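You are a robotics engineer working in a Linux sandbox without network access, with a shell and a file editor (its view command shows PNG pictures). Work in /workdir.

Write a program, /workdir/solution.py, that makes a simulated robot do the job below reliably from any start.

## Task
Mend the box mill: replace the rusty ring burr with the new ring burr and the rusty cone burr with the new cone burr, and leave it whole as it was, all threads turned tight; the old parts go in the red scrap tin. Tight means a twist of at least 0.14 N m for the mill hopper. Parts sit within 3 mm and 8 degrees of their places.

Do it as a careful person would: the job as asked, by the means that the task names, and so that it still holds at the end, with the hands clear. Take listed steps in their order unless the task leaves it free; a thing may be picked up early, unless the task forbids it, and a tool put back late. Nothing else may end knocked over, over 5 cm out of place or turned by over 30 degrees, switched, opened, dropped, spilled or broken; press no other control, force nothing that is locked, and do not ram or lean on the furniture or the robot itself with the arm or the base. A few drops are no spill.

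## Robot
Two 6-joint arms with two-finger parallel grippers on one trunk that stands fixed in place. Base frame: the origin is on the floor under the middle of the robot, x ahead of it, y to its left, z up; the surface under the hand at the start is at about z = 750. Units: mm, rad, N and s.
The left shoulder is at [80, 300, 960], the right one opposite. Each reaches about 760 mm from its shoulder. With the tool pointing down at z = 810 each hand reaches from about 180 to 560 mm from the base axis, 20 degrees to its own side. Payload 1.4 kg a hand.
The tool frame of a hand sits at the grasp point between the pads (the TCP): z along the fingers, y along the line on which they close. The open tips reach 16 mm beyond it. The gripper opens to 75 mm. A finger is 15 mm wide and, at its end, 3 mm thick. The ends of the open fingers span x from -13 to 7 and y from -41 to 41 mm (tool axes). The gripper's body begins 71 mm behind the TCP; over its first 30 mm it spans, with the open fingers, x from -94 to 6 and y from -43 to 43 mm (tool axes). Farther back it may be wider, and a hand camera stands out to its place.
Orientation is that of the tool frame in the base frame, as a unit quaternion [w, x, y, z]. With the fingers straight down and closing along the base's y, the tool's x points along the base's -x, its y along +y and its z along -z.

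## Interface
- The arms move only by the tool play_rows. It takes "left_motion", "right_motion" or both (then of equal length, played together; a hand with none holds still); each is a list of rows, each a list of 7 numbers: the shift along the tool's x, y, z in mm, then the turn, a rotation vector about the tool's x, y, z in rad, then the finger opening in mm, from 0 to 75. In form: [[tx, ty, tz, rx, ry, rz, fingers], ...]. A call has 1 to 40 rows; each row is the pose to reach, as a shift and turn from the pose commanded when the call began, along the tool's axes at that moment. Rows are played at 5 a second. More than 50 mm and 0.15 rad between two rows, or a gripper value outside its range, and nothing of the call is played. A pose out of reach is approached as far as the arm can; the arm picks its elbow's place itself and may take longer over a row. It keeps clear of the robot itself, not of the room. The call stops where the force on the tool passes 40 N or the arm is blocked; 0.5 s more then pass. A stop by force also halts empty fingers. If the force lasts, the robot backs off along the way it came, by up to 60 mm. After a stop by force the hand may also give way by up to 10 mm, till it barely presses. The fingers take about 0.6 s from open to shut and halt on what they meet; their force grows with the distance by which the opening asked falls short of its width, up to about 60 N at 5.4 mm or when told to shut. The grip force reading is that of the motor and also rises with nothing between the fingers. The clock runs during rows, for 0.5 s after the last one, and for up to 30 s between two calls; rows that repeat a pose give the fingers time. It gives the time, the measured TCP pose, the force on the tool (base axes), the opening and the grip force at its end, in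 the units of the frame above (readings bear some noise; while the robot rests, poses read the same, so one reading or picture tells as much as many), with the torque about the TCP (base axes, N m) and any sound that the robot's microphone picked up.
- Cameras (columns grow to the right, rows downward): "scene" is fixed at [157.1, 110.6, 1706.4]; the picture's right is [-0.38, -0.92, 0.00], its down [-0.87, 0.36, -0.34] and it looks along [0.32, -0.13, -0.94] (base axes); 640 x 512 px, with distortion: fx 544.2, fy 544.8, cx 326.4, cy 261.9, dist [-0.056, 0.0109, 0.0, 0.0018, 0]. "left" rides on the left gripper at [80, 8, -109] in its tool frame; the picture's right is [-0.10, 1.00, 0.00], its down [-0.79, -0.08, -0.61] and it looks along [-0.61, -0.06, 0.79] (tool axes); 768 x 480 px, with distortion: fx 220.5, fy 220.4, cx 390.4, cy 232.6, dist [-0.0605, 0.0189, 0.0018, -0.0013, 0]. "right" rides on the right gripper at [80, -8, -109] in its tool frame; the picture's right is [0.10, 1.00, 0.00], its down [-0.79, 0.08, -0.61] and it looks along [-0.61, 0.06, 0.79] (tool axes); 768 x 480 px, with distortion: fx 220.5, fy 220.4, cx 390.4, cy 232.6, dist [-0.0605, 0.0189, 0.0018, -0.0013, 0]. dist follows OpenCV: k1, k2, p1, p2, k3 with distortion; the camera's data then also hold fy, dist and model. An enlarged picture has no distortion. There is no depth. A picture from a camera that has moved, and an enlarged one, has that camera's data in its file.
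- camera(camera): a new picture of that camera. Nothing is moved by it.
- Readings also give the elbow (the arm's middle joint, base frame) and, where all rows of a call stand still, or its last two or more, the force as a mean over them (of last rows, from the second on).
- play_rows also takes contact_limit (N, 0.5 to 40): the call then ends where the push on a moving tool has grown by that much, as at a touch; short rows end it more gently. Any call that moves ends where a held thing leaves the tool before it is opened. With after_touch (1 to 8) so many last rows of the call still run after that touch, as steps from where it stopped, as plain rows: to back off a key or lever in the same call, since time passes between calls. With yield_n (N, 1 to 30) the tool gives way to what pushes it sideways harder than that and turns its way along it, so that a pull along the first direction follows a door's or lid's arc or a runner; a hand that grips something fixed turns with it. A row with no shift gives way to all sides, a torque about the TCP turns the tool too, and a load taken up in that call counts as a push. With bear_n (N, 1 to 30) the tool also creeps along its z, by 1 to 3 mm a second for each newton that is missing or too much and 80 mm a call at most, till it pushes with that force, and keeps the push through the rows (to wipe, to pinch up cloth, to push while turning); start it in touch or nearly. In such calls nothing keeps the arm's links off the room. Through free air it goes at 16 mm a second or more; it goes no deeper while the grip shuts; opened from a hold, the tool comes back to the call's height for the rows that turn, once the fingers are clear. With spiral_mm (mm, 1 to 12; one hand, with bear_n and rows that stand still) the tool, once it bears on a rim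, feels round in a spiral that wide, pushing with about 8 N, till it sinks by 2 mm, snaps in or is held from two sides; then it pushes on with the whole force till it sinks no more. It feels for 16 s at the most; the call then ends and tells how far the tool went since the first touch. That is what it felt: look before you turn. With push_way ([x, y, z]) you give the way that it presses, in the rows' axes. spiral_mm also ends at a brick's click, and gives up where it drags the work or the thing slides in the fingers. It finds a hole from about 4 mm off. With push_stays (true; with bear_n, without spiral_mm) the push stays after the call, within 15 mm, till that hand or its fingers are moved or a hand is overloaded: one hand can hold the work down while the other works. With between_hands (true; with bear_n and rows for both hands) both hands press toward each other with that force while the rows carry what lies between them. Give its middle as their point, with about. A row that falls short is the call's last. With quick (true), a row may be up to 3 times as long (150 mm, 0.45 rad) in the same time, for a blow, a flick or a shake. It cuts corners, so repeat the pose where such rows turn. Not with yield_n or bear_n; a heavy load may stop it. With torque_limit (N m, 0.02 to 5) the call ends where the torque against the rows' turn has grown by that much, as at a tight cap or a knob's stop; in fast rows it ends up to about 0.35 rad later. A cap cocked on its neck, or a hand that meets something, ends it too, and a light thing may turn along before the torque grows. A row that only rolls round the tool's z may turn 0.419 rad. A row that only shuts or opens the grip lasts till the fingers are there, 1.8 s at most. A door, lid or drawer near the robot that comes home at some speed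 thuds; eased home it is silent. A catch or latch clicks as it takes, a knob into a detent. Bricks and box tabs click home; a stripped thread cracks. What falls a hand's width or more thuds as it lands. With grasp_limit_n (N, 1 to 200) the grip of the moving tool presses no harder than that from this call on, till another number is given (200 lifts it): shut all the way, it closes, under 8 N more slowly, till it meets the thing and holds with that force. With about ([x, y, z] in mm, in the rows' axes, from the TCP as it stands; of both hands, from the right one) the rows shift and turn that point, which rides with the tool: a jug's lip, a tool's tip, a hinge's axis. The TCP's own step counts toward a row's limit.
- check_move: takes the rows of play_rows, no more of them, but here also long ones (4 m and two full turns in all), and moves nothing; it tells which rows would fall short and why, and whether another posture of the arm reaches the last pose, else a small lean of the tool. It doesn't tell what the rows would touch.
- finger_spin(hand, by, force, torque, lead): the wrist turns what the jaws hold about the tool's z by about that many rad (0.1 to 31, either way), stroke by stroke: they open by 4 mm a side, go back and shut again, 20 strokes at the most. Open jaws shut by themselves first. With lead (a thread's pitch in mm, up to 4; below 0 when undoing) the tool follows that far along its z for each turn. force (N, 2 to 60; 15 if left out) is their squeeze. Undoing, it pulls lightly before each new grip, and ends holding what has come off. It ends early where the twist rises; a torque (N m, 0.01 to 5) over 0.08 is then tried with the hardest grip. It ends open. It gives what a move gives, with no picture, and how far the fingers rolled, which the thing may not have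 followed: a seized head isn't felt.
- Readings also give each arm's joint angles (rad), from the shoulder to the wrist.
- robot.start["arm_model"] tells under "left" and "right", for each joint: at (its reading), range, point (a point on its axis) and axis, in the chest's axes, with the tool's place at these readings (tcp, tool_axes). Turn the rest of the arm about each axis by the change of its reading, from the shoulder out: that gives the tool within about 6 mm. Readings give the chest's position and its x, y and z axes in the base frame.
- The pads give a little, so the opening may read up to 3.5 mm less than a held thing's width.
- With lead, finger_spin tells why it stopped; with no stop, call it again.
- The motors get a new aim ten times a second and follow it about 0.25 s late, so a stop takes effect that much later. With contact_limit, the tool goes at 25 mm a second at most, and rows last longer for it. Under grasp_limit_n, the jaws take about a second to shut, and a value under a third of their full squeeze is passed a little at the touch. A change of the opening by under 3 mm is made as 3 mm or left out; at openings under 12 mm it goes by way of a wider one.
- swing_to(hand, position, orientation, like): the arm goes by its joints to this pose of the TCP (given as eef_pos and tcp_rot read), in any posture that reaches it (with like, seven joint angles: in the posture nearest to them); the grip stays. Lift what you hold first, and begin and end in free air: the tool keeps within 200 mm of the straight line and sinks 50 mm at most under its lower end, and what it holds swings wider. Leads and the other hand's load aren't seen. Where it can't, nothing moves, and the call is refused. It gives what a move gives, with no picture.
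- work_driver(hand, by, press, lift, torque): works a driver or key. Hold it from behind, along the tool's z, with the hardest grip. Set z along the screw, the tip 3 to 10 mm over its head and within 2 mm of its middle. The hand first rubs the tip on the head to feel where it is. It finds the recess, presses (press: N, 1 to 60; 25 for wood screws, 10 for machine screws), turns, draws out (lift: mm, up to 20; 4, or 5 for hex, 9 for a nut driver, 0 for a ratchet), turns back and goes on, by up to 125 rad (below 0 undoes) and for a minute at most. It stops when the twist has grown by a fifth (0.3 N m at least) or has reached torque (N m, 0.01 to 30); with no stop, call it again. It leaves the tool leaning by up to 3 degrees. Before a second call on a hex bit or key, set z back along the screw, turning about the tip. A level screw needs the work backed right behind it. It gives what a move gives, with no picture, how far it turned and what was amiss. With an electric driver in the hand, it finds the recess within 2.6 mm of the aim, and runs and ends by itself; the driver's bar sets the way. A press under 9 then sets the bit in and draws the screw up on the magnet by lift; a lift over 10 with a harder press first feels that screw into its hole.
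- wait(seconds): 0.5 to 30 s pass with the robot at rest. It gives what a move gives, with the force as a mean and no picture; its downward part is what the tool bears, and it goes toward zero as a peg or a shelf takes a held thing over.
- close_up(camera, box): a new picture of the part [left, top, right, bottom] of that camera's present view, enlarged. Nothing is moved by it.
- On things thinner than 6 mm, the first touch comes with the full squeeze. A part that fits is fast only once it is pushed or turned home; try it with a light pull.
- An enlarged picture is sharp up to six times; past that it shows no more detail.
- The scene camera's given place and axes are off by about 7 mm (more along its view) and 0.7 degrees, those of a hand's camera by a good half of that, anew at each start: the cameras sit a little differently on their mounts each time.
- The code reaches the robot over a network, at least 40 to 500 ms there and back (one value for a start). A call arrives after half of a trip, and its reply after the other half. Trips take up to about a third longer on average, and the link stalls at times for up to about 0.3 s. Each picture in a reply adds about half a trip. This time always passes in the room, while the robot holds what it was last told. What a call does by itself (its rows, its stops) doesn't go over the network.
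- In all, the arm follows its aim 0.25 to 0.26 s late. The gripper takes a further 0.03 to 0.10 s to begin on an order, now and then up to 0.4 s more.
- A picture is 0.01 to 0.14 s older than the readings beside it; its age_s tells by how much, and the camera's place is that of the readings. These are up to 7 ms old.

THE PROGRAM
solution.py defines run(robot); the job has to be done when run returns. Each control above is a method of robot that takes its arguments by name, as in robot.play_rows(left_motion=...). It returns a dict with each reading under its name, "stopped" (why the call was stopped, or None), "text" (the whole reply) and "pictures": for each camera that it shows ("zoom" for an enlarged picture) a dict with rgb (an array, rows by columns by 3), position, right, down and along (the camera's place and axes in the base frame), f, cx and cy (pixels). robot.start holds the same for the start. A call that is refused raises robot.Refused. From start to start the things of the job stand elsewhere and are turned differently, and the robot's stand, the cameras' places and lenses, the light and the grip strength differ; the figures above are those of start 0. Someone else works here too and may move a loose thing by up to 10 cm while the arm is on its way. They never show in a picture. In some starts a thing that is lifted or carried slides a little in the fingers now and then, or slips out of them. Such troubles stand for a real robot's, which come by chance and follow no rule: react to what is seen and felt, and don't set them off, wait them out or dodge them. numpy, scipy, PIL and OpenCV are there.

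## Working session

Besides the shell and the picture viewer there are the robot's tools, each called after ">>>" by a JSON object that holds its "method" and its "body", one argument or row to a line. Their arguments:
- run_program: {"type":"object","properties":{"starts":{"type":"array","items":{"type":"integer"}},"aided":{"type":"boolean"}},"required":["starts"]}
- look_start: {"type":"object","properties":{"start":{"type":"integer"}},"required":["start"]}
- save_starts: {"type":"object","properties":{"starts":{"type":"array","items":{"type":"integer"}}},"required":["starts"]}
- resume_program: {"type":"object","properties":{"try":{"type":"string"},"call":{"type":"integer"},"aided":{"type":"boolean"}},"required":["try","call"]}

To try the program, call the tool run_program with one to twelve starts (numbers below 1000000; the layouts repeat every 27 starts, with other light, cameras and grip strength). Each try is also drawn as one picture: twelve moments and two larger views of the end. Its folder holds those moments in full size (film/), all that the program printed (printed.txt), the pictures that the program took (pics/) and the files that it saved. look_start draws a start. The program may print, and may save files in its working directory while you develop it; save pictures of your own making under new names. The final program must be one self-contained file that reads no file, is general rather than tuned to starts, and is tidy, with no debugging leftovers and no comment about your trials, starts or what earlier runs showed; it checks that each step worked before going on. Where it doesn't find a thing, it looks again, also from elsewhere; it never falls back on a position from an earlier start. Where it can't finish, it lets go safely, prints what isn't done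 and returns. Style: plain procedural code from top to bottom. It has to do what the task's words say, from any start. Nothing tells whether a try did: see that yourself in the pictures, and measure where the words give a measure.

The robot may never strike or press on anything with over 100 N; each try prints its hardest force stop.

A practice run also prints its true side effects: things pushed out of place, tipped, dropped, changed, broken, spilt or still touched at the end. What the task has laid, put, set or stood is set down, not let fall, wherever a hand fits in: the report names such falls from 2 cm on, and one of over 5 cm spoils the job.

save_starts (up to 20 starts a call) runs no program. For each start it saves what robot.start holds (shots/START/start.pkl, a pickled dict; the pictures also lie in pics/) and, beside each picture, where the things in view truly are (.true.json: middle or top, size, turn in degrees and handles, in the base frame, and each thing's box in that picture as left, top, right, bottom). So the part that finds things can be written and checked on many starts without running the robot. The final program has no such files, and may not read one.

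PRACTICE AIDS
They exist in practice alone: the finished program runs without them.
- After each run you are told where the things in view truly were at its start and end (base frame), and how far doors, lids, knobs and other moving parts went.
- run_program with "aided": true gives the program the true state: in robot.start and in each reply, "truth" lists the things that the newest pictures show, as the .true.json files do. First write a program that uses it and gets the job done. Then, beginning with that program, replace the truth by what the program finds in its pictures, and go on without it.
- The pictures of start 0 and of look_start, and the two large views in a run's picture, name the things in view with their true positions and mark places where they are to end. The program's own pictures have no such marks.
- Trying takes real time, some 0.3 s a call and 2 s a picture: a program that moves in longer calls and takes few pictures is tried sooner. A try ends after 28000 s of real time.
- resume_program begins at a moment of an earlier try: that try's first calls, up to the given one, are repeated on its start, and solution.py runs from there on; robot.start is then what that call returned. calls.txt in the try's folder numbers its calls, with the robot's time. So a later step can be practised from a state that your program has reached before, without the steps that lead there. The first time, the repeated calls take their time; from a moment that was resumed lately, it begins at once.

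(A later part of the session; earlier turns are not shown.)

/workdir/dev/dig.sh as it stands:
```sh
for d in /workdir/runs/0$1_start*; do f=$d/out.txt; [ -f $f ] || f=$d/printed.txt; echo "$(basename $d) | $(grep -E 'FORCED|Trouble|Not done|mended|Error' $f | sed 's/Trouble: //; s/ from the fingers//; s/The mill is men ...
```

```bash
cd /workdir; sh dev/dig.sh 30 2>&1 | tail -80
```

```text
030_start111 | DROP new cone;the new cone slipped;DROP crank;the crank slipped;the crank is nowhere to be seen;the crank is nowhere to be seen;the crank is nowhere to be seen;DROP rusty cone;the rusty cone slipped;the fingers missed the rusty ring;DROP rusty ring;the rusty ring slipped;the new ring lies otherwise than it seemed;DROP new cone;t
030_start112 | DROP crank;the crank slipped;DROP hopper;the hopper slipped;DROP rusty ring;the rusty ring slipped;DROP hopper;the hopper slipped;OK;
030_start114 | the new ring slipped;DROP crank;the crank slipped;DROP rusty cone;the rusty cone slipped;the rusty cone is nowhere to be seen;the rusty cone is nowhere to be seen;the rusty cone is nowhere to be seen;the rusty cone is nowhere to be seen;the rusty cone is nowhere to be seen;Not done: put the rusty cone burr in the tin; pu;
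030_start115 | DROP crank;the crank slipped;no hand can move the crank;no hand can move the crank;no hand can move the crank;no hand can move the crank;no hand can move the crank;Not done: take the crank off; take the hopper of;
030_start117 | DROP crank;the crank slipped;DROP rusty cone;the rusty cone slipped;DROP rusty ring;the rusty ring slipped;DROP new cone;the new cone slipped;OK;
030_start119 | DROP new cone;the new cone slipped;DROP crank;the crank slipped;DROP hopper;the hopper slipped;DROP rusty ring;the rusty ring slipped;OK;
030_start120 | DROP new ring;the new ring slipped;DROP crank;the crank slipped;the crank is nowhere to be seen;the crank is nowhere to be seen;the crank is not where it was;the crank is nowhere to be seen;the crank is not where it was;Not done: take the crank off; take the hopper of;
030_start122 | DROP crank;the crank slipped;DROP rusty cone;the rusty cone slipped;DROP new cone;the new cone slipped;DROP hopper;the hopper slipped;the hopper is not where it was;the hopper lies otherwise than it seemed;the hopper is not where it was;OK;
030_start126 | DROP new ring;the new ring slipped;DROP rusty ring;the rusty ring slipped;the new ring is not where it was;DROP new ring;the new ring slipped;OK;
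030_start127 | DROP new ring;the new ring slipped;DROP new cone;DROP crank;the crank slipped;DROP hopper;the hopper slipped;the hopper slipped;DROP rusty cone;the rusty cone slipped;the tin is not where it was;DROP rusty ring;the rusty ring slipped;DROP new ring;the new ring slipped;the left arm was stopped (stopped in row 18 (lef;the left arm
030_start128 | DROP crank;the crank slipped;DROP hopper;the hopper slipped;DROP rusty ring;the rusty ring slipped;DROP crank;the crank slipped;OK;
030_start129 | DROP new cone;the new cone slipped;DROP crank;the crank slipped;no hand can move the crank;no hand can move the crank;no hand can move the crank;no hand can move the crank;no hand can move the crank;Not done: take the crank off; take the hopper of;
```

```bash
cd /workdir; wc -l src/*.py; cat src/a_head.py src/b_arm.py
```

```text
  132 src/a_head.py
  147 src/b_arm.py
  181 src/c_edges.py
  192 src/d_fit.py
   65 src/e_state.py
  140 src/f_room.py
  326 src/g_see.py
  167 src/h_plan.py
  260 src/i_work.py
  133 src/j_run.py
 1743 total
"""Mend the box mill: take it apart, change both burrs and build it up again.

Things are found by drawing models of their edges onto the hand cameras' pictures.
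Units are mm, rad and N.  A pose is a pair (rotation matrix, position).
"""
from contextlib import suppress

import cv2
import numpy as np
from scipy.spatial.transform import Rotation

X, Y, Z = np.eye(3)
DEG = np.pi / 180
IDENTITY = (np.eye(3), np.zeros(3))
TABLE = 750.0
SIDE = {'left': 1, 'right': -1}
S = {}  # the robot, its newest readings and all that has been measured


class Trouble(Exception):
    """A step did not work out."""


# ---------------------------------------------------------------- geometry

def unit(v):
    return v / (np.linalg.norm(v, axis=-1, keepdims=True) + 1e-12)


def norm(v):
    return float(np.linalg.norm(v))


def rot(v):
    return cv2.Rodrigues(np.asarray(v, float))[0]


def rotvec(R):
    return Rotation.from_matrix(R).as_rotvec()


def wrap(angle, period=2 * np.pi):
    return (angle + period / 2) % period - period / 2


def heading(v):
    return float(np.arctan2(v[1], v[0]))


def level(angle):
    return np.array([np.cos(angle), np.sin(angle), 0.0])


def lean(pose):
    return float(np.arccos(np.clip(pose[0][2, 2], -1, 1)))


def chain(a, b):
    return a[0] @ b[0], a[0] @ b[1] + a[1]


def inverse(a):
    return a[0].T, -a[0].T @ a[1]


def apply(a, points):
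    return np.asarray(points, float) @ a[0].T + a[1]


def shifted(a, v):
    return a[0], a[1] + v


def turned(a, R, pivot):
    return R @ a[0], pivot + R @ (a[1] - pivot)


def gap(a, b):
    """Shift and rotation vector that lead from pose a to pose b."""
    return np.r_[b[1] - a[1], rotvec(b[0] @ a[0].T)]


def nudged(a, step):
    return rot(step[3:]) @ a[0], a[1] + step[:3]


def line(a, b, mm=25.0, rad=0.1):
    step = gap(a, b)
    n = int(max(1, np.ceil(norm(step[:3]) / mm), np.ceil(norm(step[3:]) / rad)))
    return [nudged(a, step * i / n) for i in range(1, n + 1)]


# ---------------------------------------------------------------- convex solids

def block(xs, ys, zs):
    return np.array([[xs[i], ys[j], z] for z in zs for i, j in ((0, 0), (1, 0), (1, 1), (0, 1))], float)


def drum(r0, z0, r1, z1, x=0.0):
    return np.array([1.02 * r * level(k * 30 * DEG) + [x, 0, z] for r, z in ((r0, z0), (r1, z1)) for k in range(12)])


def faces(lumps):
    """Fourteen planes for each lump; a lump's corners go round its bottom, then round its top."""
    solids = []
    for corners in lumps:
        low, high = np.split(corners, 2)
        normals = unit(np.cross(np.roll(low, -1, axis=0) - low, high - low))
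        normals *= np.sign(((low - corners.mean(0)) * normals).sum(1))[:, None]
        planes = np.vstack([np.c_[normals, -(normals * low).sum(1)], [*-Z, low[0, 2]], [*Z, -high[0, 2]]])
        solids.append(np.resize(planes, (14, 4)))
    return np.array(solids)


def placed(solids, pose, margin=0.0):
    normals = solids[..., :3] @ pose[0].T
    return np.dstack([normals, solids[..., 3] - normals @ pose[1] - margin])


def distances(solids, points):
    """How far each point is from each solid, at least; below zero it is inside."""
    return (solids[..., :3] @ points.T + solids[..., 3:]).max(1)


def hidden(points, eye, solids):
    """Which points the solids hide from the eye."""
    start = solids[..., :3] @ points.T + solids[..., 3:]
    rate = (solids[..., :3] @ eye + solids[..., 3])[..., None] - start + 1e-9
    t = -start / rate
    return (np.where(rate < 0, t, 0).max(1) < np.where(rate > 0, t, 1).min(1).clip(max=1)).any(0)


# ---------------------------------------------------------------- the arms

DOWN = np.diag([-1.0, 1.0, -1.0])
WRIST = np.array([44.0, 0.0, 166.3])
SHOULDER = {hand: np.array([60.0, 300 * side, 960]) for hand, side in SIDE.items()}
LIMITS = np.array([[-2.58, -1.53, 0.45, -1.535, 0.04, -2.058], [2.58, 2.05, 3.05, 1.535, 3.10, 2.058]])


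def linkage(hand, q):
    """The places of shoulder, elbow, forearm's end and wrist, and the axes there."""
    R = rot(-SIDE[hand] * q[0] * Z)
    points = [SHOULDER[hand] + 20 * R[:, 0]]
    for angle, link in ((q[1], (0, 0, 264)), (q[2] - np.pi / 2, (245, 0, 60)), (q[3] - np.pi / 2, (0, 0, -74))):
        R = R @ rot(angle * Y)
        points.append(points[-1] + R @ link)
    return points, R


def forward(hand, q):
    points, R = linkage(hand, q)
    R = R @ rot(SIDE[hand] * (q[4] - np.pi / 2) * X) @ rot(SIDE[hand] * q[5] * Z) @ DOWN
    return R, points[-1] + R @ WRIST


def joints_for(hand, pose):
    """The joint readings at which the tool truly has this pose, or these poses; NaN out of reach."""
    x, y, z = np.moveaxis(pose[1] - pose[0] @ WRIST - SHOULDER[hand], -1, 0)
    M, swing = np.moveaxis(pose[0] @ DOWN, (-2, -1), (0, 1)), np.arctan2(y, x)
    aside = [np.cos(swing) * M[1, k] - np.sin(swing) * M[0, k] for k in range(3)]
    pitch = np.arctan2(np.cos(swing) * M[0, 2] + np.sin(swing) * M[1, 2], M[2, 2])
    out, up, fore = np.hypot(x, y) - 20 + 74 * np.sin(pitch), z + 74 * np.cos(pitch), np.hypot(245, 60)
    c = (out ** 2 + up ** 2 - 264 ** 2 - fore ** 2) / (2 * 264 * fore)
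    bend = np.arccos(np.where(abs(c) < 1, c, np.nan))
    shoulder = np.arctan2(out, up) - np.arctan2(fore * np.sin(bend), 264 + fore * c)
    elbow, side = bend + np.arctan2(60, 245), SIDE[hand]
    q = [-side * swing, shoulder, elbow, pitch - shoulder - elbow + np.pi,
         np.pi / 2 - side * np.arcsin(np.clip(aside[2], -1, 1)), side * np.arctan2(aside[0], aside[1])]
    return np.stack(q, axis=-1) - S['offsets'][hand]


def slack(q):
    """How far the tightest joint is from its end."""
    return np.nan_to_num(np.minimum(q - LIMITS[0], LIMITS[1] - q).min(-1), nan=-1)


def strain(hand, pose):
    """How awkwardly the arm stands in this pose, or these poses; infinite if it can't get there."""
    q = joints_for(hand, pose)
    tilt = np.arccos(np.clip(-pose[0][..., 2, 2], -1, 1))
    cost = (0.1 / np.maximum(slack(q), 0.06)) ** 2 + 0.15 * q[..., 5] ** 2 + (tilt - 0.15) ** 2
    return np.where(slack(q) > 0.06, cost, np.inf)


def bearing(hand, point):
    return heading(point - SHOULDER[hand])


def span(hand, points):
    return np.linalg.norm((points - SHOULDER[hand])[..., :2], axis=-1)


def pointing(yaw, tilt):
    """Fingers down, the camera behind them as seen along yaw, then tilted forward by tilt."""
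    return rot(yaw * Z) @ rot(-tilt * Y) @ DOWN


def reading(hand, name):
    return np.array(S['now'][hand + '_' + name], float)


def joints(hand):
    return np.delete(reading(hand, 'joint angles'), 2)


def opening(hand):
    return float(reading(hand, 'grip_width'))


def tool(hand):
    """Where the tool truly is, as far as its joints' offsets are known."""
    q = joints(hand)
    return shifted(forward(hand, q + S['offsets'][hand]), reading(hand, 'eef_pos') - forward(hand, q)[1])


def act(control, **arguments):
    try:
        reply = getattr(S['robot'], control)(**arguments)
    except S['robot'].Refused as refusal:
        raise Trouble('the robot refused a move (%s)' % refusal)
    if 'left_eef_pos' in reply:
        S['now'] = reply
    S['heard'] += str(reply.get('heard') or '')
    return reply


def play(hand, moves, **options):
    """Play these shifts and turns, and keep track of what the hand holds."""
    reply = act('play_rows', **{hand + '_motion': [[*map(float, move), S['fingers'][hand]] for move in moves]}, **options)
    if hand in S['held']:
        name, grip = S['held'][hand]
        S['poses'][name] = chain(tool(hand), grip)
        if opening(hand) < model(name)['width'] - 4:
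            del S['held'][hand]
            S['unsure'].add(name)
            raise Trouble('the %s slipped from the fingers' % name)
    if reply['stopped'] and not options:
        raise Trouble('the %s arm was stopped (%s)' % (hand, reply['stopped']))
    return reply


def follow(hand, poses, **options):
    """Lead the tool through these poses; gives the reply of the last call."""
    for first in range(0, len(poses), 22):
        lead = [tool(hand)] + line(tool(hand), poses[first], 45, 0.14)
        path = [joints_for(hand, pose) for pose in lead + poses[first + 1:first + 22]]
        if np.isnan(path).any():
            raise Trouble('a pose is out of reach')
        here = inverse(forward(hand, path[0]))
        reply = play(hand, [gap(IDENTITY, chain(here, forward(hand, q))) for q in path[1:]], **options)
        if reply['stopped']:
            break
    return reply


def glide(hand, pose, mm=25.0):
    follow(hand, line(tool(hand), pose, mm))


def settle(hand, pose, within=0.7):
    """The joints stick a little: ask again for most of what is missing."""
    for _ in range(3):
        miss = gap(tool(hand), pose)
        if norm(miss[:3] * [1, 1, 0.4]) < within and norm(miss[3:]) < DEG:
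            break
        glide(hand, nudged(tool(hand), 0.8 * miss))


def set_fingers(hand, width, **options):
    S['fingers'][hand] = float(width)
    play(hand, np.zeros((2, 6)), **options)


def press(hand, force, rows, **options):
    """Bear straight down with this force."""
    return play(hand, np.zeros((rows, 6)), bear_n=force, push_way=(-tool(hand)[0][2]).tolist(), **options)
```

```bash
cd /workdir; cat src/c_edges.py src/d_fit.py
```

```text
# ---------------------------------------------------------------- edge models

def segment(a, b, n):
    """Points along a straight edge, each with its tangent."""
    a, b = np.array(a, float), np.array(b, float)
    return np.c_[a + np.outer((np.arange(n) + 0.5) / n, b - a), np.tile(unit(b - a), (n, 1))]


def circle(r, z, n, x=0.0):
    a = 2 * np.pi * (np.arange(n) + 0.5) / n
    return np.c_[x + r * np.cos(a), r * np.sin(a), np.full(n, z), -np.sin(a), np.cos(a), np.zeros(n)]


def flanks(r0, z0, r1, z1, n, eye, x=0.0):
    """The two outlines of an upright cylinder or cone."""
    foot = x * X
    ratio = (r0 + (r1 - r0) * (eye[2] - z0) / (z1 - z0)) / (norm((eye - foot)[:2]) + 1e-9)
    if abs(ratio) > 0.97:
        return np.zeros((0, 6))
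    ways = [level(heading(eye - foot) + s * np.arccos(ratio)) for s in (1, -1)]
    return np.vstack([segment(foot + r0 * u + z0 * Z, foot + r1 * u + z1 * Z, n) for u in ways])


def fillet(r, z, radius, n, eye, x=0.0):
    """The outline of a cylinder's rounded top edge."""
    edge = circle(r - radius, z - radius, n, x)
    across = unit(np.cross(edge[:, 3:], eye - edge[:, :3]))
    across *= np.sign((across[:, :2] * (edge[:, :2] - [x, 0])).sum(1))[:, None]
    edge[:, :3] += radius * across
    return edge[across[:, 2] > 0]


def slab(length, width, low, high, radius, corner, eye):
    """The outline of a flat box with rounded edges."""
    edges = []
    for k in range(4):
        u, v = level(k * np.pi / 2), level((k + 1) * np.pi / 2)
        out, along = (width / 2, length / 2) if k % 2 else (length / 2, width / 2)
        near = eye @ u > out
        core = (out - radius) * u + (low + radius if near else high - radius) * Z
        edge = segment(core - (along - corner) * v, core + (along - corner) * v, 24)
        across = unit(np.cross(v, core - eye))
        edge[:, :3] += radius * across * np.sign(across @ (u - Z if near else u + Z))
        edges.append(edge)
    return np.vstack(edges)


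def facing(edge, eye):
    """That side of a circle round the z axis which faces the eye."""
    return edge[((eye[:2] - edge[:, :2]) * edge[:, :2]).sum(1) > 0]


def through(edge, eye, r, z):
    """The points that the eye sees through a round hole at height z."""
    crossing = edge[:, :3] + (eye - edge[:, :3]) * ((z - edge[:, 2]) / (eye[2] - edge[:, 2]))[:, None]
    return edge[np.hypot(crossing[:, 0], crossing[:, 1]) < r - 0.5]


def in_sight(edges, eye, solids):
    edges = np.vstack(edges)
    return edges[~hidden(edges[:, :3], eye, solids)]


# ---------------------------------------------------------------- the things' shapes

def ring_edges(eye):
    top, mouth, foot, throat = circle(20.75, 20, 60), circle(16.55, 20, 60), circle(20.75, 1.2, 30), circle(13.6, 0, 30)
    sides = flanks(20.75, 3, 20.75, 18, 5, eye)
    if eye[2] > 22:
        return np.vstack([top, mouth, facing(foot, eye), through(throat, eye, 16.55, 20), sides])
    if eye[2] < -2:
        return np.vstack([facing(top, eye), circle(19.6, 0, 60), circle(14.2, 0, 60), sides])
    return np.vstack([facing(top, eye), facing(foot, eye), sides])


def cone_edges(eye):
    top, foot = circle(7.85, 34, 40), circle(11.6, 0, 20)
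    sides = [flanks(7.85, 20, 7.85, 33, 6, eye), flanks(12, 1, 8.7, 16, 6, eye)]
    if eye[2] > 36:
        return np.vstack([top, circle(3.33, 34, 20), facing(foot, eye), *sides])
    if eye[2] < -2:
        return np.vstack([facing(top, eye), circle(11.6, 0, 40), circle(3.33, 0, 20), *sides])
    return np.vstack([facing(top, eye), facing(foot, eye), *sides])


def hopper_edges(eye):
    top, foot, sides = circle(29, 50, 60), circle(29, 0, 40), flanks(29, 3, 29, 47, 12, eye)
    if eye[2] > 52:
        return np.vstack([top, circle(25.8, 50, 60), circle(7.9, 50, 30), circle(3.6, 50, 16), facing(foot, eye), sides])
    if eye[2] < -2:  # the hub counts even where the wall hides it, or an upright hopper would fit as well
        return np.vstack([facing(top, eye), circle(29, 0, 60), circle(25.8, 0, 60), circle(7.9, 42, 22), sides])
    return np.vstack([facing(top, eye), facing(foot, eye), sides])


CRANK_CORE = faces([drum(8.8, 1, 8.8, 17), block((0, 74), (-4.3, 4.3), (0.8, 3)), drum(9.3, 8, 9.3, 26, 67)])
MILL_CORE = faces([block((-49.3, 49.3), (-49.3, 49.3), (76.5, 78.2)), block((-46, 46), (-46, 46), (8, 74)),
                   drum(2.5, 86, 2.5, 149), drum(27.9, 85, 27.9, 134.7)])


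def crank_edges(eye):
    foot = circle(9.9, 0, 24)
    edges = [fillet(9.9, 19.6, 2.4, 40, eye), flanks(9.9, 4, 9.9, 17, 10, eye), foot if eye[2] < 0 else facing(foot, eye),
             fillet(10.85, 29.9, 5.1, 30, eye, 67), flanks(10.85, 13, 10.85, 24, 8, eye, 67)]
    for y in (4.85, -4.85):
        z = 0.4 if (eye[1] / y > 1) == (eye[2] > 2) else 3.4
        edges.append(segment([13, y, z], [57, y, z], 24))
    return in_sight(edges, eye, CRANK_CORE)


def mill_edges(eye):
    """The box; with the hopper while that is screwed down, else with the seat and spindle unless a lost part may hide them."""
    edges = [slab(102.1, 102.1, 75.05, 79.65, 1.5, 4, eye), slab(108, 108, 2.95, 13.05, 1.5, 7, eye)]
    if S['thread'] == 0:
        edges += [circle(29, 135, 60), circle(25.76, 135, 60), flanks(29, 88, 29, 132, 12, eye)]
        return in_sight(edges, eye, MILL_CORE)
    if S['unsure'] <= set(BIG):
        edges += [circle(25.3, 93.3, 60), circle(21.05, 93.3, 60), flanks(2.97, 105, 2.97, 149, 14, eye), circle(1.8, 151.4, 8)]
    parts = [placed(model(name)['solids'], in_mill(S['poses'][name]), -0.7) for name in riders('mill')]
    return in_sight(edges, eye, np.vstack([MILL_CORE[:3], *parts]))


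def tin_edges(eye):
    return slab(150, 120, 0, 28, 2.5, 16, eye)


def board_edges(eye):
    return slab(140, 90, 0, 16, 2.5, 5, eye)


def finger_edges(width):
    pieces = (((3.5, 0, 15.9), (-6.4, 0, 15.9), 12), ((-8.7, 0, 14), (-37.4, 0, -28), 24),
              ((6.6, 2.25, 14), (6.45, 5.9, -6), 20), ((6.4, 7.1, -12), (6.8, 18.4, -40), 20))
    return np.vstack([segment([x0, s * (width / 2 + y0), z0], [x1, s * (width / 2 + y1), z1], n)
                      for s in (1, -1) for (x0, y0, z0), (x1, y1, z1), n in pieces])


def hand_solids(width):
    """The gripper's body and the fingers in the tool frame, a little oversize."""
    lumps = [block((-95, 8), (-75, 75), (-160, -68))]
    for s in (1, -1):
        slices = [block((back, 7.8), (s * (width / 2 - 0.6), s * (width / 2 + out)), [z])
                  for z, back, out in ((-71, -68, 33), (-9, -26, 7.8), (17, -8.5, 3))]
        lumps += [np.vstack(slices[:2]), np.vstack(slices[1:])]
    return faces(lumps)


def thing(edges, lumps, middle, **figures):
    return dict(edges=edges, solids=faces(lumps), corners=np.vstack(lumps), middle=np.array(middle, float), **figures)


# size: half the width of a close-up; sure: the least share of its edges that a picture must bear out.
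# Big things: top is the half length, half width and height of what they carry parts on; period their symmetry.
# Parts: home and mouth are the heights in the mill where the foot ends and where it has to find its way in;
# width and gape the jaws' opening with and round the part; holds the points of its axis that may be gripped
# (height, and depth beyond the TCP); tilts the ways in which it comes to rest.
MODELS = {
    'mill': thing(mill_edges, [block((-55, 55), (-55, 55), (0, 80)), drum(25.3, 80, 25.3, 93.3), drum(3, 93, 3, 151.4)],
                  (0, 0, 70), size=85, sure=0.58, top=(51, 51, 80), period=90),
    'tin': thing(tin_edges, [block((-75, 75), (-60, 60), (0, 4))]
                 + [block((s * 69, s * 75), (-60, 60), (0, 28)) for s in (1, -1)]
                 + [block((-75, 75), (s * 54, s * 60), (0, 28)) for s in (1, -1)],
                 (0, 0, 14), size=90, sure=0.68, top=(69, 54, 4), period=180),
    'board': thing(board_edges, [block((-70, 70), (-45, 45), (0, 16))],
                   (0, 0, 8), size=85, sure=0.6, top=(70, 45, 16), period=180),
    'ring': thing(ring_edges, [drum(20.75, 0, 20.75, 20)], (0, 0, 10), size=26, sure=0.45,
                  home=85, mouth=93.3, width=40.2, gape=62, holds=((17.5, 10), (13, 10)), tilts=(0, 90, 180)),
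    'cone': thing(cone_edges, [drum(11.6, 0, 8.5, 18), drum(7.85, 18, 7.85, 34)], (0, 0, 17), size=22, sure=0.38,
                  home=85, mouth=151.4, width=13.6, gape=36, holds=((30, 10), (27, 14.5)), tilts=(0, 96.3, 180)),
    'hopper': thing(hopper_edges, [drum(29, 0, 29, 50)], (0, 0, 25), size=42, sure=0.5,
                    home=89, mouth=111, width=55.8, gape=75, holds=((29, 10),), tilts=(0, 90, 180)),
    'crank': thing(crank_edges, [drum(9.9, 0, 9.9, 20), block((20, 75), (-5, 5), (0, 4)), drum(11, 4, 11, 30, 67)],
                   (30, 0, 10), size=50, sure=0.55,
                   home=141, mouth=151.4, width=18.3, gape=40, holds=((11.5, 10), (15.5, 10)), tilts=(0, 90))}
BIG = ('mill', 'tin', 'board')
THREAD, PITCH = 4 * np.pi, 2.0  # the hopper's thread: its length as an angle, and its rise in one turn


def model(name):
    return MODELS[name.split()[-1]]


# ---------------------------------------------------------------- fitting models to pictures

def contrast(rgb):
    """Brightness and warmth, evened out for the light; colour counts most, since glints have none."""
    img = cv2.GaussianBlur(rgb.astype(np.float32), (0, 0), 0.8)
    light = cv2.GaussianBlur(img.mean(2), (0, 0), 6)[..., None]
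    return np.dstack([0.6 * img.mean(2), 1.5 * (img[..., 0] - img[..., 2])]) * (110 / (light + 30))


def as_picture(data):
    """A picture with its camera's pose (columns right, down, along) and a copy for finding edges."""
    axes = np.array([data['right'], data['down'], data['along']], float).T
    pic = {key: data[key] for key in ('rgb', 'f', 'cx', 'cy')}
    pic.update(pose=(Rotation.from_matrix(axes).as_matrix(), np.array(data['position'], float)),
               fy=data.get('fy', data['f']), dist=data.get('dist'), img=contrast(data['rgb']))
    return pic


def project(pic, points):
    c = apply(inverse(pic['pose']), np.atleast_2d(points))
    x, y = (c[:, :2] / c[:, 2:].clip(min=1)).T
    if pic['dist'] is not None:
        k1, k2, p1, p2, k3 = pic['dist']
        r2 = (x * x + y * y).clip(max=6)
        g = 1 + k1 * r2 + k2 * r2 ** 2 + k3 * r2 ** 3
        x, y = x * g + 2 * p1 * x * y + p2 * (r2 + 2 * x * x), y * g + p1 * (r2 + 2 * y * y) + 2 * p2 * x * y
    return np.c_[pic['cx'] + pic['f'] * x, pic['cy'] + pic['fy'] * y]


def px_per_mm(pic, point):
    return pic['f'] / max(30.0, (point - pic['pose'][1]) @ pic['pose'][0][:, 2])


def seen(pic, points):
    """Which points lie within the picture and aren't hidden."""
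    uv = project(pic, points)
    ok = ((uv > 4) & (uv < np.array(pic['rgb'].shape[1::-1]) - 5)).all(1)
    return ok & ~hidden(points, pic['pose'][1], pic['blockers'])


def outline(pic, shape, pose):
    """The model's visible edge points, their pixels and the normals there."""
    edges = shape(apply(inverse(pose), pic['pose'][1]))
    edges = edges[seen(pic, apply(pose, edges[:, :3]))]
    points = apply(pose, edges[:, :3])
    uv = project(pic, points)
    along = unit(project(pic, points + 0.1 * edges[:, 3:] @ pose[0].T) - uv)
    return points, uv, np.c_[-along[:, 1], along[:, 0]]


def in_view(pic, shape, pose):
    """The share of a model's edges that this picture is able to show."""
    return seen(pic, apply(pose, shape(apply(inverse(pose), pic['pose'][1]))[:, :3])).mean()


def sample(img, uv):
    uv = uv.astype(np.float32)
    return cv2.remap(img, uv[..., 0], uv[..., 1], cv2.INTER_LINEAR, borderMode=cv2.BORDER_REPLICATE)


def nearest_edges(pic, uv, normals, width, window):
    """For each point, the way along its normal to the likeliest edge, and how clear that edge is."""
    reach = int(max(2.5 * width, window)) + 3
    steps = np.arange(-reach, reach + 1.0)
    rays = uv[:, None] + normals[:, None] * steps[:, None]
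    along = np.c_[-normals[:, 1], normals[:, 0]][:, None]
    profile = sum(sample(pic['img'], rays + k * along) for k in (-4, -2, 0, 2, 4)) / 5
    slope = np.linalg.norm(profile[:, 2:] - profile[:, :-2], axis=2) / 2
    left, mid, right = slope[:, :-2], slope[:, 1:-1], slope[:, 2:]
    peaks = ((mid > left) & (mid >= right)) * mid
    k = (peaks * np.exp(-0.5 * (steps[2:-2] / width) ** 2)).argmax(1)
    i = np.arange(len(k))
    a, b, c = left[i, k], mid[i, k], right[i, k]
    way = steps[2:-2][k] + (0.5 * (a - c) / np.minimum(a - 2 * b + c, -1e-6)).clip(-0.5, 0.5)
    return way, np.sqrt(peaks[i, k] / (mid.max(1) + 1e-3)) * b ** 2 / (b ** 2 + 9)


def stiffness(shift, turn, axes=np.eye(3)):
    """Inverse covariance of a pose with these spreads: mm along the base's axes, degrees about the given ones."""
    out = np.zeros((6, 6))
    out[:3, :3] = np.eye(3) / np.square(shift)
    out[3:, 3:] = axes / np.square(np.array(turn) * DEG) @ axes.T
    return out


def fit(pics, shape, guess, spreads, widths):
    """Draw the model onto the pictures' edges, looking ever less widely for them.
    Gives the share of the model's visible edges that the pictures bear out, and the pose."""
    pose, prior = guess, stiffness(*spreads, guess[0])
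    for width in widths:
        found = []
        for pic in pics:
            points, uv, normals = outline(pic, shape, pose)
            if len(points) < 5:
                continue
            scale = px_per_mm(pic, points.mean(0))
            spread = max(1.3, width * scale)
            push = np.array([((project(pic, points + 0.01 * e) - uv) * normals).sum(1) for e in (X, Y, Z)]).T * 100
            way, weight = nearest_edges(pic, uv, normals, spread, 2.5 * scale)
            found.append((np.c_[push, np.cross(points - pose[1], push)] / spread, way / spread, weight))
        if not found:
            return 0.0, guess
        rows, ways, weights = map(np.concatenate, zip(*found))
        step, pull = np.zeros(6), prior @ gap(pose, guess)
        for _ in range(5):
            miss = 2.5 * (ways - rows @ step)
            trusted = rows.T * weights / (1 + miss ** 2)
            step = np.linalg.solve(trusted @ rows + prior, trusted @ ways + pull)
        pose = nudged(pose, step)
    return float((weights / (1 + (miss / 2) ** 4)).sum() / max(len(miss), 30)), pose


def all_round(pic, shape, pose):
    """The share of the model's edges that the picture bears out, among those of the direction where it is least."""
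    points, uv, normals = outline(pic, shape, pose)
    if len(points) < 10:
        return 0.0
    scale = px_per_mm(pic, pose[1])
    spread = max(1.3, 0.2 * scale)
    way, weight = nearest_edges(pic, uv, normals, spread, 2.5 * scale)
    crowd = np.exp(-((uv[:, None] - uv) ** 2).sum(2) / (2 * scale) ** 2).sum(1)
    lengths = np.array([normals @ level(k * np.pi / 8)[:2] for k in range(8)]) ** 8 / crowd
    return float((lengths @ (weight / (1 + (1.25 * way / spread) ** 4)) / (lengths.sum(1) + 1e-6)).min())


def slopes(img, scale):
    small = cv2.resize(img, None, fx=scale, fy=scale, interpolation=cv2.INTER_AREA)
    return cv2.Sobel(small, -1, 1, 0) / 8, cv2.Sobel(small, -1, 0, 1) / 8


def speckle(pic, points, grain, blur):
    """How much the picture's edges run in all directions about these points, seen in pixels of so many mm."""
    scale = min(1.0, 1 / (grain * px_per_mm(pic, points.mean(0))))
    gx, gy = slopes(pic['img'], scale)
    weight = 1 / (np.sqrt((gx ** 2 + gy ** 2).sum(2)) + 8) ** 2
    a, b, c = (cv2.GaussianBlur((u * v).sum(2) * weight, (0, 0), blur) for u, v in ((gx, gx), (gx, gy), (gy, gy)))
    least = ((a + c) / 2 - np.hypot((a - c) / 2, b)).clip(min=0)
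    return sample(np.sqrt(least), project(pic, points)[None] * scale)[0]


def edge_maps(img, scale, border):
    """For twelve directions, how much each pixel of the shrunken picture looks like such an edge."""
    gx, gy = slopes(img, scale)
    full = np.sqrt((gx ** 2 + gy ** 2).sum(2))
    maps = []
    for k in range(12):
        part = np.linalg.norm(gx * np.cos(k * 15 * DEG) + gy * np.sin(k * 15 * DEG), axis=2)
        score = (part / (full + 1e-3)) ** 6 * full / (full + 6)
        maps.append(np.pad(cv2.GaussianBlur(score.astype(np.float32), (0, 0), 0.7), border))
    return maps


def seek(pics, shape, poses, reach, grain, plane=np.eye(3)):
    """Slide each pose by up to reach along the plane's first two axes; gives (score, pose), the best first."""
    middle = np.mean([pose[1] for pose in poses], axis=0)
    steps = np.linspace(-reach, reach, 2 * int(reach / grain) + 3)
    shifts = np.dstack(np.meshgrid(steps, steps)).reshape(-1, 2) @ plane[:, :2].T
    votes, counts = np.zeros((len(poses), len(shifts))), np.zeros(len(poses))
    for pic in pics:
        scale = min(1.0, 1 / (grain * px_per_mm(pic, middle)))
        r = int(1.5 * reach * px_per_mm(pic, middle) * scale) + 2
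        maps = edge_maps(pic['img'], scale, r + 1)
        for i, pose in enumerate(poses):
            points, uv, normals = outline(pic, shape, pose)
            if len(points) < 5:
                continue
            total = np.zeros((2 * r + 1, 2 * r + 1), np.float32)
            kinds = np.rint(np.arctan2(normals[:, 1], normals[:, 0]) / (15 * DEG)).astype(int) % 12
            for (u, v), k in zip(np.rint((uv + 0.5) * scale + 0.5).astype(int), kinds):
                total += maps[k][v:v + 2 * r + 1, u:u + 2 * r + 1]
            moved = (project(pic, points.mean(0) + shifts) - project(pic, points.mean(0))) * scale
            votes[i] += sample(total, moved[None] + r)[0] * (abs(moved).max(1) <= r)
            counts[i] += len(points)
    scores = votes.max(1) / counts.clip(min=max(30, 0.5 * counts.max()))
    return [(scores[i], shifted(poses[i], shifts[votes[i].argmax()])) for i in np.argsort(-scores)]


def best(results):
    return max(results, key=lambda result: result[0])


def preferring(results):
    """The first of these (score, pose), unless another is clearly better."""
    return best(results) if best(results)[0] > results[0][0] + 0.05 else results[0]


def match(pic, shape, guesses, reach, grain, spreads, plane=np.eye(3)):
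    """The best fit among the guesses, each slid by up to reach: score and pose."""
    widths = grain * np.array([2, 2, 1.4, 1, 0.7, 0.4, 0.3, 0.3])
    return best(fit([pic], shape, pose, spreads, widths) for _, pose in seek([pic], shape, guesses, reach, grain, plane)[:5])
```

```bash
cd /workdir; cat src/e_state.py src/f_room.py
```

```text
# ---------------------------------------------------------------- where things are

def middle(name, pose=None):
    return apply(pose or S['poses'][name], model(name)['middle'])


def holder(name):
    return next((hand for hand, (held, _) in S['held'].items() if held == name), None)


def outside(name, point):
    """How far the point is beyond the top of a big thing, seen from above."""
    return (abs(apply(inverse(S['poses'][name]), point)[:2]) - model(name)['top'][:2]).max()


def riders(name):
    """The parts that lie on or in this thing."""
    if name not in BIG or name not in S['poses']:
        return []
    return [part for part, pose in S['poses'].items()
            if part not in BIG and not holder(part) and outside(name, pose[1]) < 0]


def in_mill(pose):
    return chain(inverse(S['poses']['mill']), pose)


def on_spindle(pose):
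    foot = in_mill(pose)[1]
    return norm(foot[:2]) < 30 and 80 < foot[2] < 155


def note(name, pose):
    """Take down where a thing has been seen; what lies on it or in it has gone along."""
    if name in BIG and name in S['poses']:
        old = S['poses'][name]
        turn = heading(pose[0][:, 0]) - heading(old[0][:, 0])
        pose = pose[0] @ rot((wrap(turn, model(name)['period'] * DEG) - turn) * Z), pose[1]
        for part in riders(name):
            S['poses'][part] = chain(pose, chain(inverse(old), S['poses'][part]))
    S['poses'][name] = pose
    S['unsure'].discard(name)


def solids_about(skip=(), margin=0.0):
    """The solids of all things at rest whose places are known."""
    return [placed(model(name)['solids'], pose, margin) for name, pose in S['poses'].items()
            if name not in skip and not holder(name) and (name in BIG or name not in S['unsure'])]


def levelled(pose):
    return rot(heading(pose[0][:, 0]) * Z), pose[1] * [1, 1, 0] + TABLE * Z


def resting(name, R, point):
    """The part turned by R, with its middle over the point and its lowest corner at that height."""
    return R, point - R @ model(name)['middle'] * [1, 1, 0] - (model(name)['corners'] @ R[2]).min() * Z


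def either_way_up(name, pose):
    """The pose; and its opposite, for the parts that look much the same upside down but don't fit that way."""
    if name not in ('new ring', 'hopper'):
        return [pose]
    ways = [pose, turned(pose, rot(np.pi * pose[0][:, 0]), middle(name, pose))]
    return [min(ways, key=lean)] if on_spindle((pose[0], middle(name, pose))) else ways
# ---------------------------------------------------------------- keeping clear

BODY = faces([block((-200, 178), (-478, 478), (815, 858))]
             + [drum(50, 850, 50, 1100) + [60, 300 * side, 0] for side in SIDE.values()])
TABLE_TOP = faces([block((-2000, 2000), (-2000, 2000), (0, TABLE))])
HOVER = 40  # the hand waits this far over its goal while it looks
ALOFT = 167  # with its foot at this height over the mill's, a part clears the spindle


def hand_balls(width):
    """The hand as balls (x, y, z, radius) in the tool frame; all but the fingertips have a margin."""
    balls = [(x, y, z, 17) for x in (-84, -57, -31, -4) for y in (-32, -11, 11, 32) for z in (-82, -94)]
    balls += [(-44, 0, -125, 36), (-44, 0, -160, 36), (10, 0, -135, 12), (35, 0, -130, 12), (60, 0, -125, 12), (88, 0, -119, 27)]
    for z, back, thick in ((14.5, -7.5, 3), (12.5, -9.7, 3), (9, -12, 3.6), (4, -15.5, 4.6), (-2, -19.6, 6), (-10, -25, 8),
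                           (-20, -32, 12), (-33, -43, 18), (-48, -62, 24), (-62, -88, 28)):
        front = 5.5 if z > 14 else 7
        for x in np.linspace(back + thick / 2, front - thick / 2, 5):
            balls += [(x, s * (width + thick) / 2, z, thick / 2) for s in (1, -1)]
    return np.array(balls, float)


def load_balls(name, grip):
    points = apply(grip, np.vstack([model(name)['corners'], np.zeros(3)]))
    return np.c_[points, np.zeros(len(points))]


def arm_balls(hand, pose, balls):
    """The balls of the hand in this pose, with those of forearm and wrist, in the base frame."""
    (_, elbow, fore, wrist), R = linkage(hand, joints_for(hand, pose))
    arm = np.vstack([np.linspace(elbow, fore, 6), wrist, wrist + 55 * R[:, 0]])
    return np.vstack([np.c_[apply(pose, balls[:, :3]), balls[:, 3]], np.c_[arm, np.full(len(arm), 44)]])


def fence(points, margin, slope=0.0):
    """A solid round these points, wider by the margin, and by the slope with height."""
    ways = np.array([level(k * np.pi / 7) for k in range(14)])
    return np.c_[ways - slope * Z, slope * TABLE - margin - (ways @ np.transpose(points)).max(1)][None]


def obstacles(hand, skip=()):
    """The solids that this arm must keep out of; the first is the known room, which it must keep in."""
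    other, = set(SIDE) - {hand}
    known = [S['poses'][name][1] for name in (*BIG, *skip) if name in S['poses']]
    known += [shoulder + 160 * level(swing) for shoulder in SHOULDER.values() for swing in (-0.7, 0, 0.7, np.pi)]
    room = fence(known, 140 + 25 * S['attempt'], 0.3)
    idle = arm_balls(other, parked(other) if other == S['busy'] else tool(other), hand_balls(75))
    extent = np.c_[(idle[:, :3] - idle[:, 3:]).min(0), (idle[:, :3] + idle[:, 3:]).max(0)]
    return np.vstack([room, TABLE_TOP, BODY, faces([block(*extent)]), *solids_about(skip)])


def clearances(hand, pose, balls, solids):
    balls = arm_balls(hand, pose, balls)
    away = distances(solids, balls[:, :3])
    away[0] *= -1
    return (away - balls[:, 3]).min(1)


def crowding(hand, pose, balls, solids):
    """How near the arm comes to things in this pose: zero in the open, infinite at a touch."""
    room = clearances(hand, pose, balls, solids)
    return (4 / room - 0.08).clip(min=0).sum() if room.min() > 1 else np.inf


def raised(hand, pose, height):
    """The pose lifted toward this height, and drawn in or out as far as the arm needs for that."""
    outward = level(bearing(hand, pose[1]))
    steps = np.array([up * Z + out * outward for up in np.linspace(0, max(height - pose[1][2], 0), 8)
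                      for out in range(-250, 110, 10)])
    poses = shifted(pose, steps)
    cost = abs(steps @ outward) - 3 * steps[:, 2] + 10 * strain(hand, poses).clip(max=100)
    cost -= 3000 * slack(joints_for(hand, poses)).clip(max=0.06)
    return shifted(pose, steps[cost.argmin()])


def route(hand, start, goal, height):
    """Up, across by the joints and down; a corner is given twice, or the arm would cut it."""
    first, last = raised(hand, start, height), raised(hand, goal, height)
    a, b = (joints_for(hand, pose) + S['offsets'][hand] for pose in (first, last))
    fine = [forward(hand, q) for q in np.linspace(a, b, 21)]
    steps = np.array([gap(*pair) for pair in zip(fine, fine[1:])]) / np.repeat([40, 0.13], 3)
    n = int(20 * np.linalg.norm(steps.reshape(-1, 3), axis=1).max()) + 1
    return line(start, first, 30) + [forward(hand, q) for q in np.linspace(a, b, n + 1)] + line(last, goal, 30)


def lookout(hand, swing=0.0, tilt=0.35):
    return pointing(swing, tilt), SHOULDER[hand] + 40 * Z + 290 * level(swing)


def parked(hand):
    return lookout(hand, 0.5 * SIDE[hand])


def travel(hand, goal):
    """Take the tool to the goal by the lowest way that keeps clear; the other arm first gets out of the way."""
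    if S['busy'] != hand:
        travel(S['busy'], parked(S['busy']))
        S['busy'] = hand
    start, solids = tool(hand), obstacles(hand)
    if norm(gap(start, goal) / np.repeat([5, 0.03], 3)) < 1:
        return
    if np.isnan([joints_for(hand, start), joints_for(hand, goal)]).any():
        raise Trouble('a pose is out of reach')
    balls = np.vstack([hand_balls(opening(hand)), hand_balls(max(S['fingers'][hand], opening(hand)))]
                      + [load_balls(*S['held'][hand]) for _ in S['held'].keys() & {hand}])
    ends = np.minimum(*(clearances(hand, pose, balls, solids) for pose in (start, goal)))
    for margin in (30, 14, 6, 1):
        for rise in range(0, 260, 25):
            poses = route(hand, start, goal, max(start[1][2], goal[1][2]) + rise)
            fine = (pose for a, b in zip([start] + poses, poses) for pose in line(a, b, 15, 0.07))
            if all(slack(joints_for(hand, pose)) > min(slack(joints(hand)) - 0.03, 0)
                   and (clearances(hand, pose, balls, solids) > np.minimum(ends - 2, margin)).all() for pose in fine):
                dbg('travel', hand, goal[1], 'rise', rise, 'margin', margin, 'rows', len(poses))
                follow(hand, poses)
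                return
    raise Trouble('the %s arm finds no clear way' % hand)


def look_at(hand, point, away, yaw=0.0, tilt=0.2):
    """Go where the camera has a free view of the point: the fingers aim at it, as near to this attitude as may be."""
    ahead, solids = bearing(hand, point), obstacles(hand)
    yaw += 0.15 * S['attempt'] * (-1) ** S['attempt']  # each new attempt looks from elsewhere
    balls = np.vstack([hand_balls(75)] + [load_balls(*S['held'][hand]) for _ in S['held'].keys() & {hand}])
    screens = [placed(BODY, IDENTITY, -12)] + [s for s in solids_about() if distances(s, point[None]).min() > 20]
    views = []
    for tip in np.arange(-50, 55, 5) * DEG:
        for turn in (0, -0.4, 0.4, -0.8, 0.8, -1.3, 1.3):
            R = rot(-tip * level(ahead + np.pi / 2)) @ pointing(ahead + yaw + turn, tilt)
            for more in (0, 30, 60, 100):
                pose = R, point - (away + more) * R[:, 2]
                views.append((6 * tip ** 2 + 2 * turn ** 2 + more / 60 + strain(hand, pose), pose))
    for cost, pose in sorted(views, key=lambda view: view[0]):
        if cost < np.inf and clearances(hand, pose, balls, solids).min() > 20:
            if not hidden(point[None], chain(pose, S['mount'][hand])[1], np.vstack(screens))[0]:
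                if hand not in S['held']:
                    S['fingers'][hand] = 75.0
                travel(hand, pose)
                return
    raise Trouble('the %s hand has no view of a place' % hand)
```

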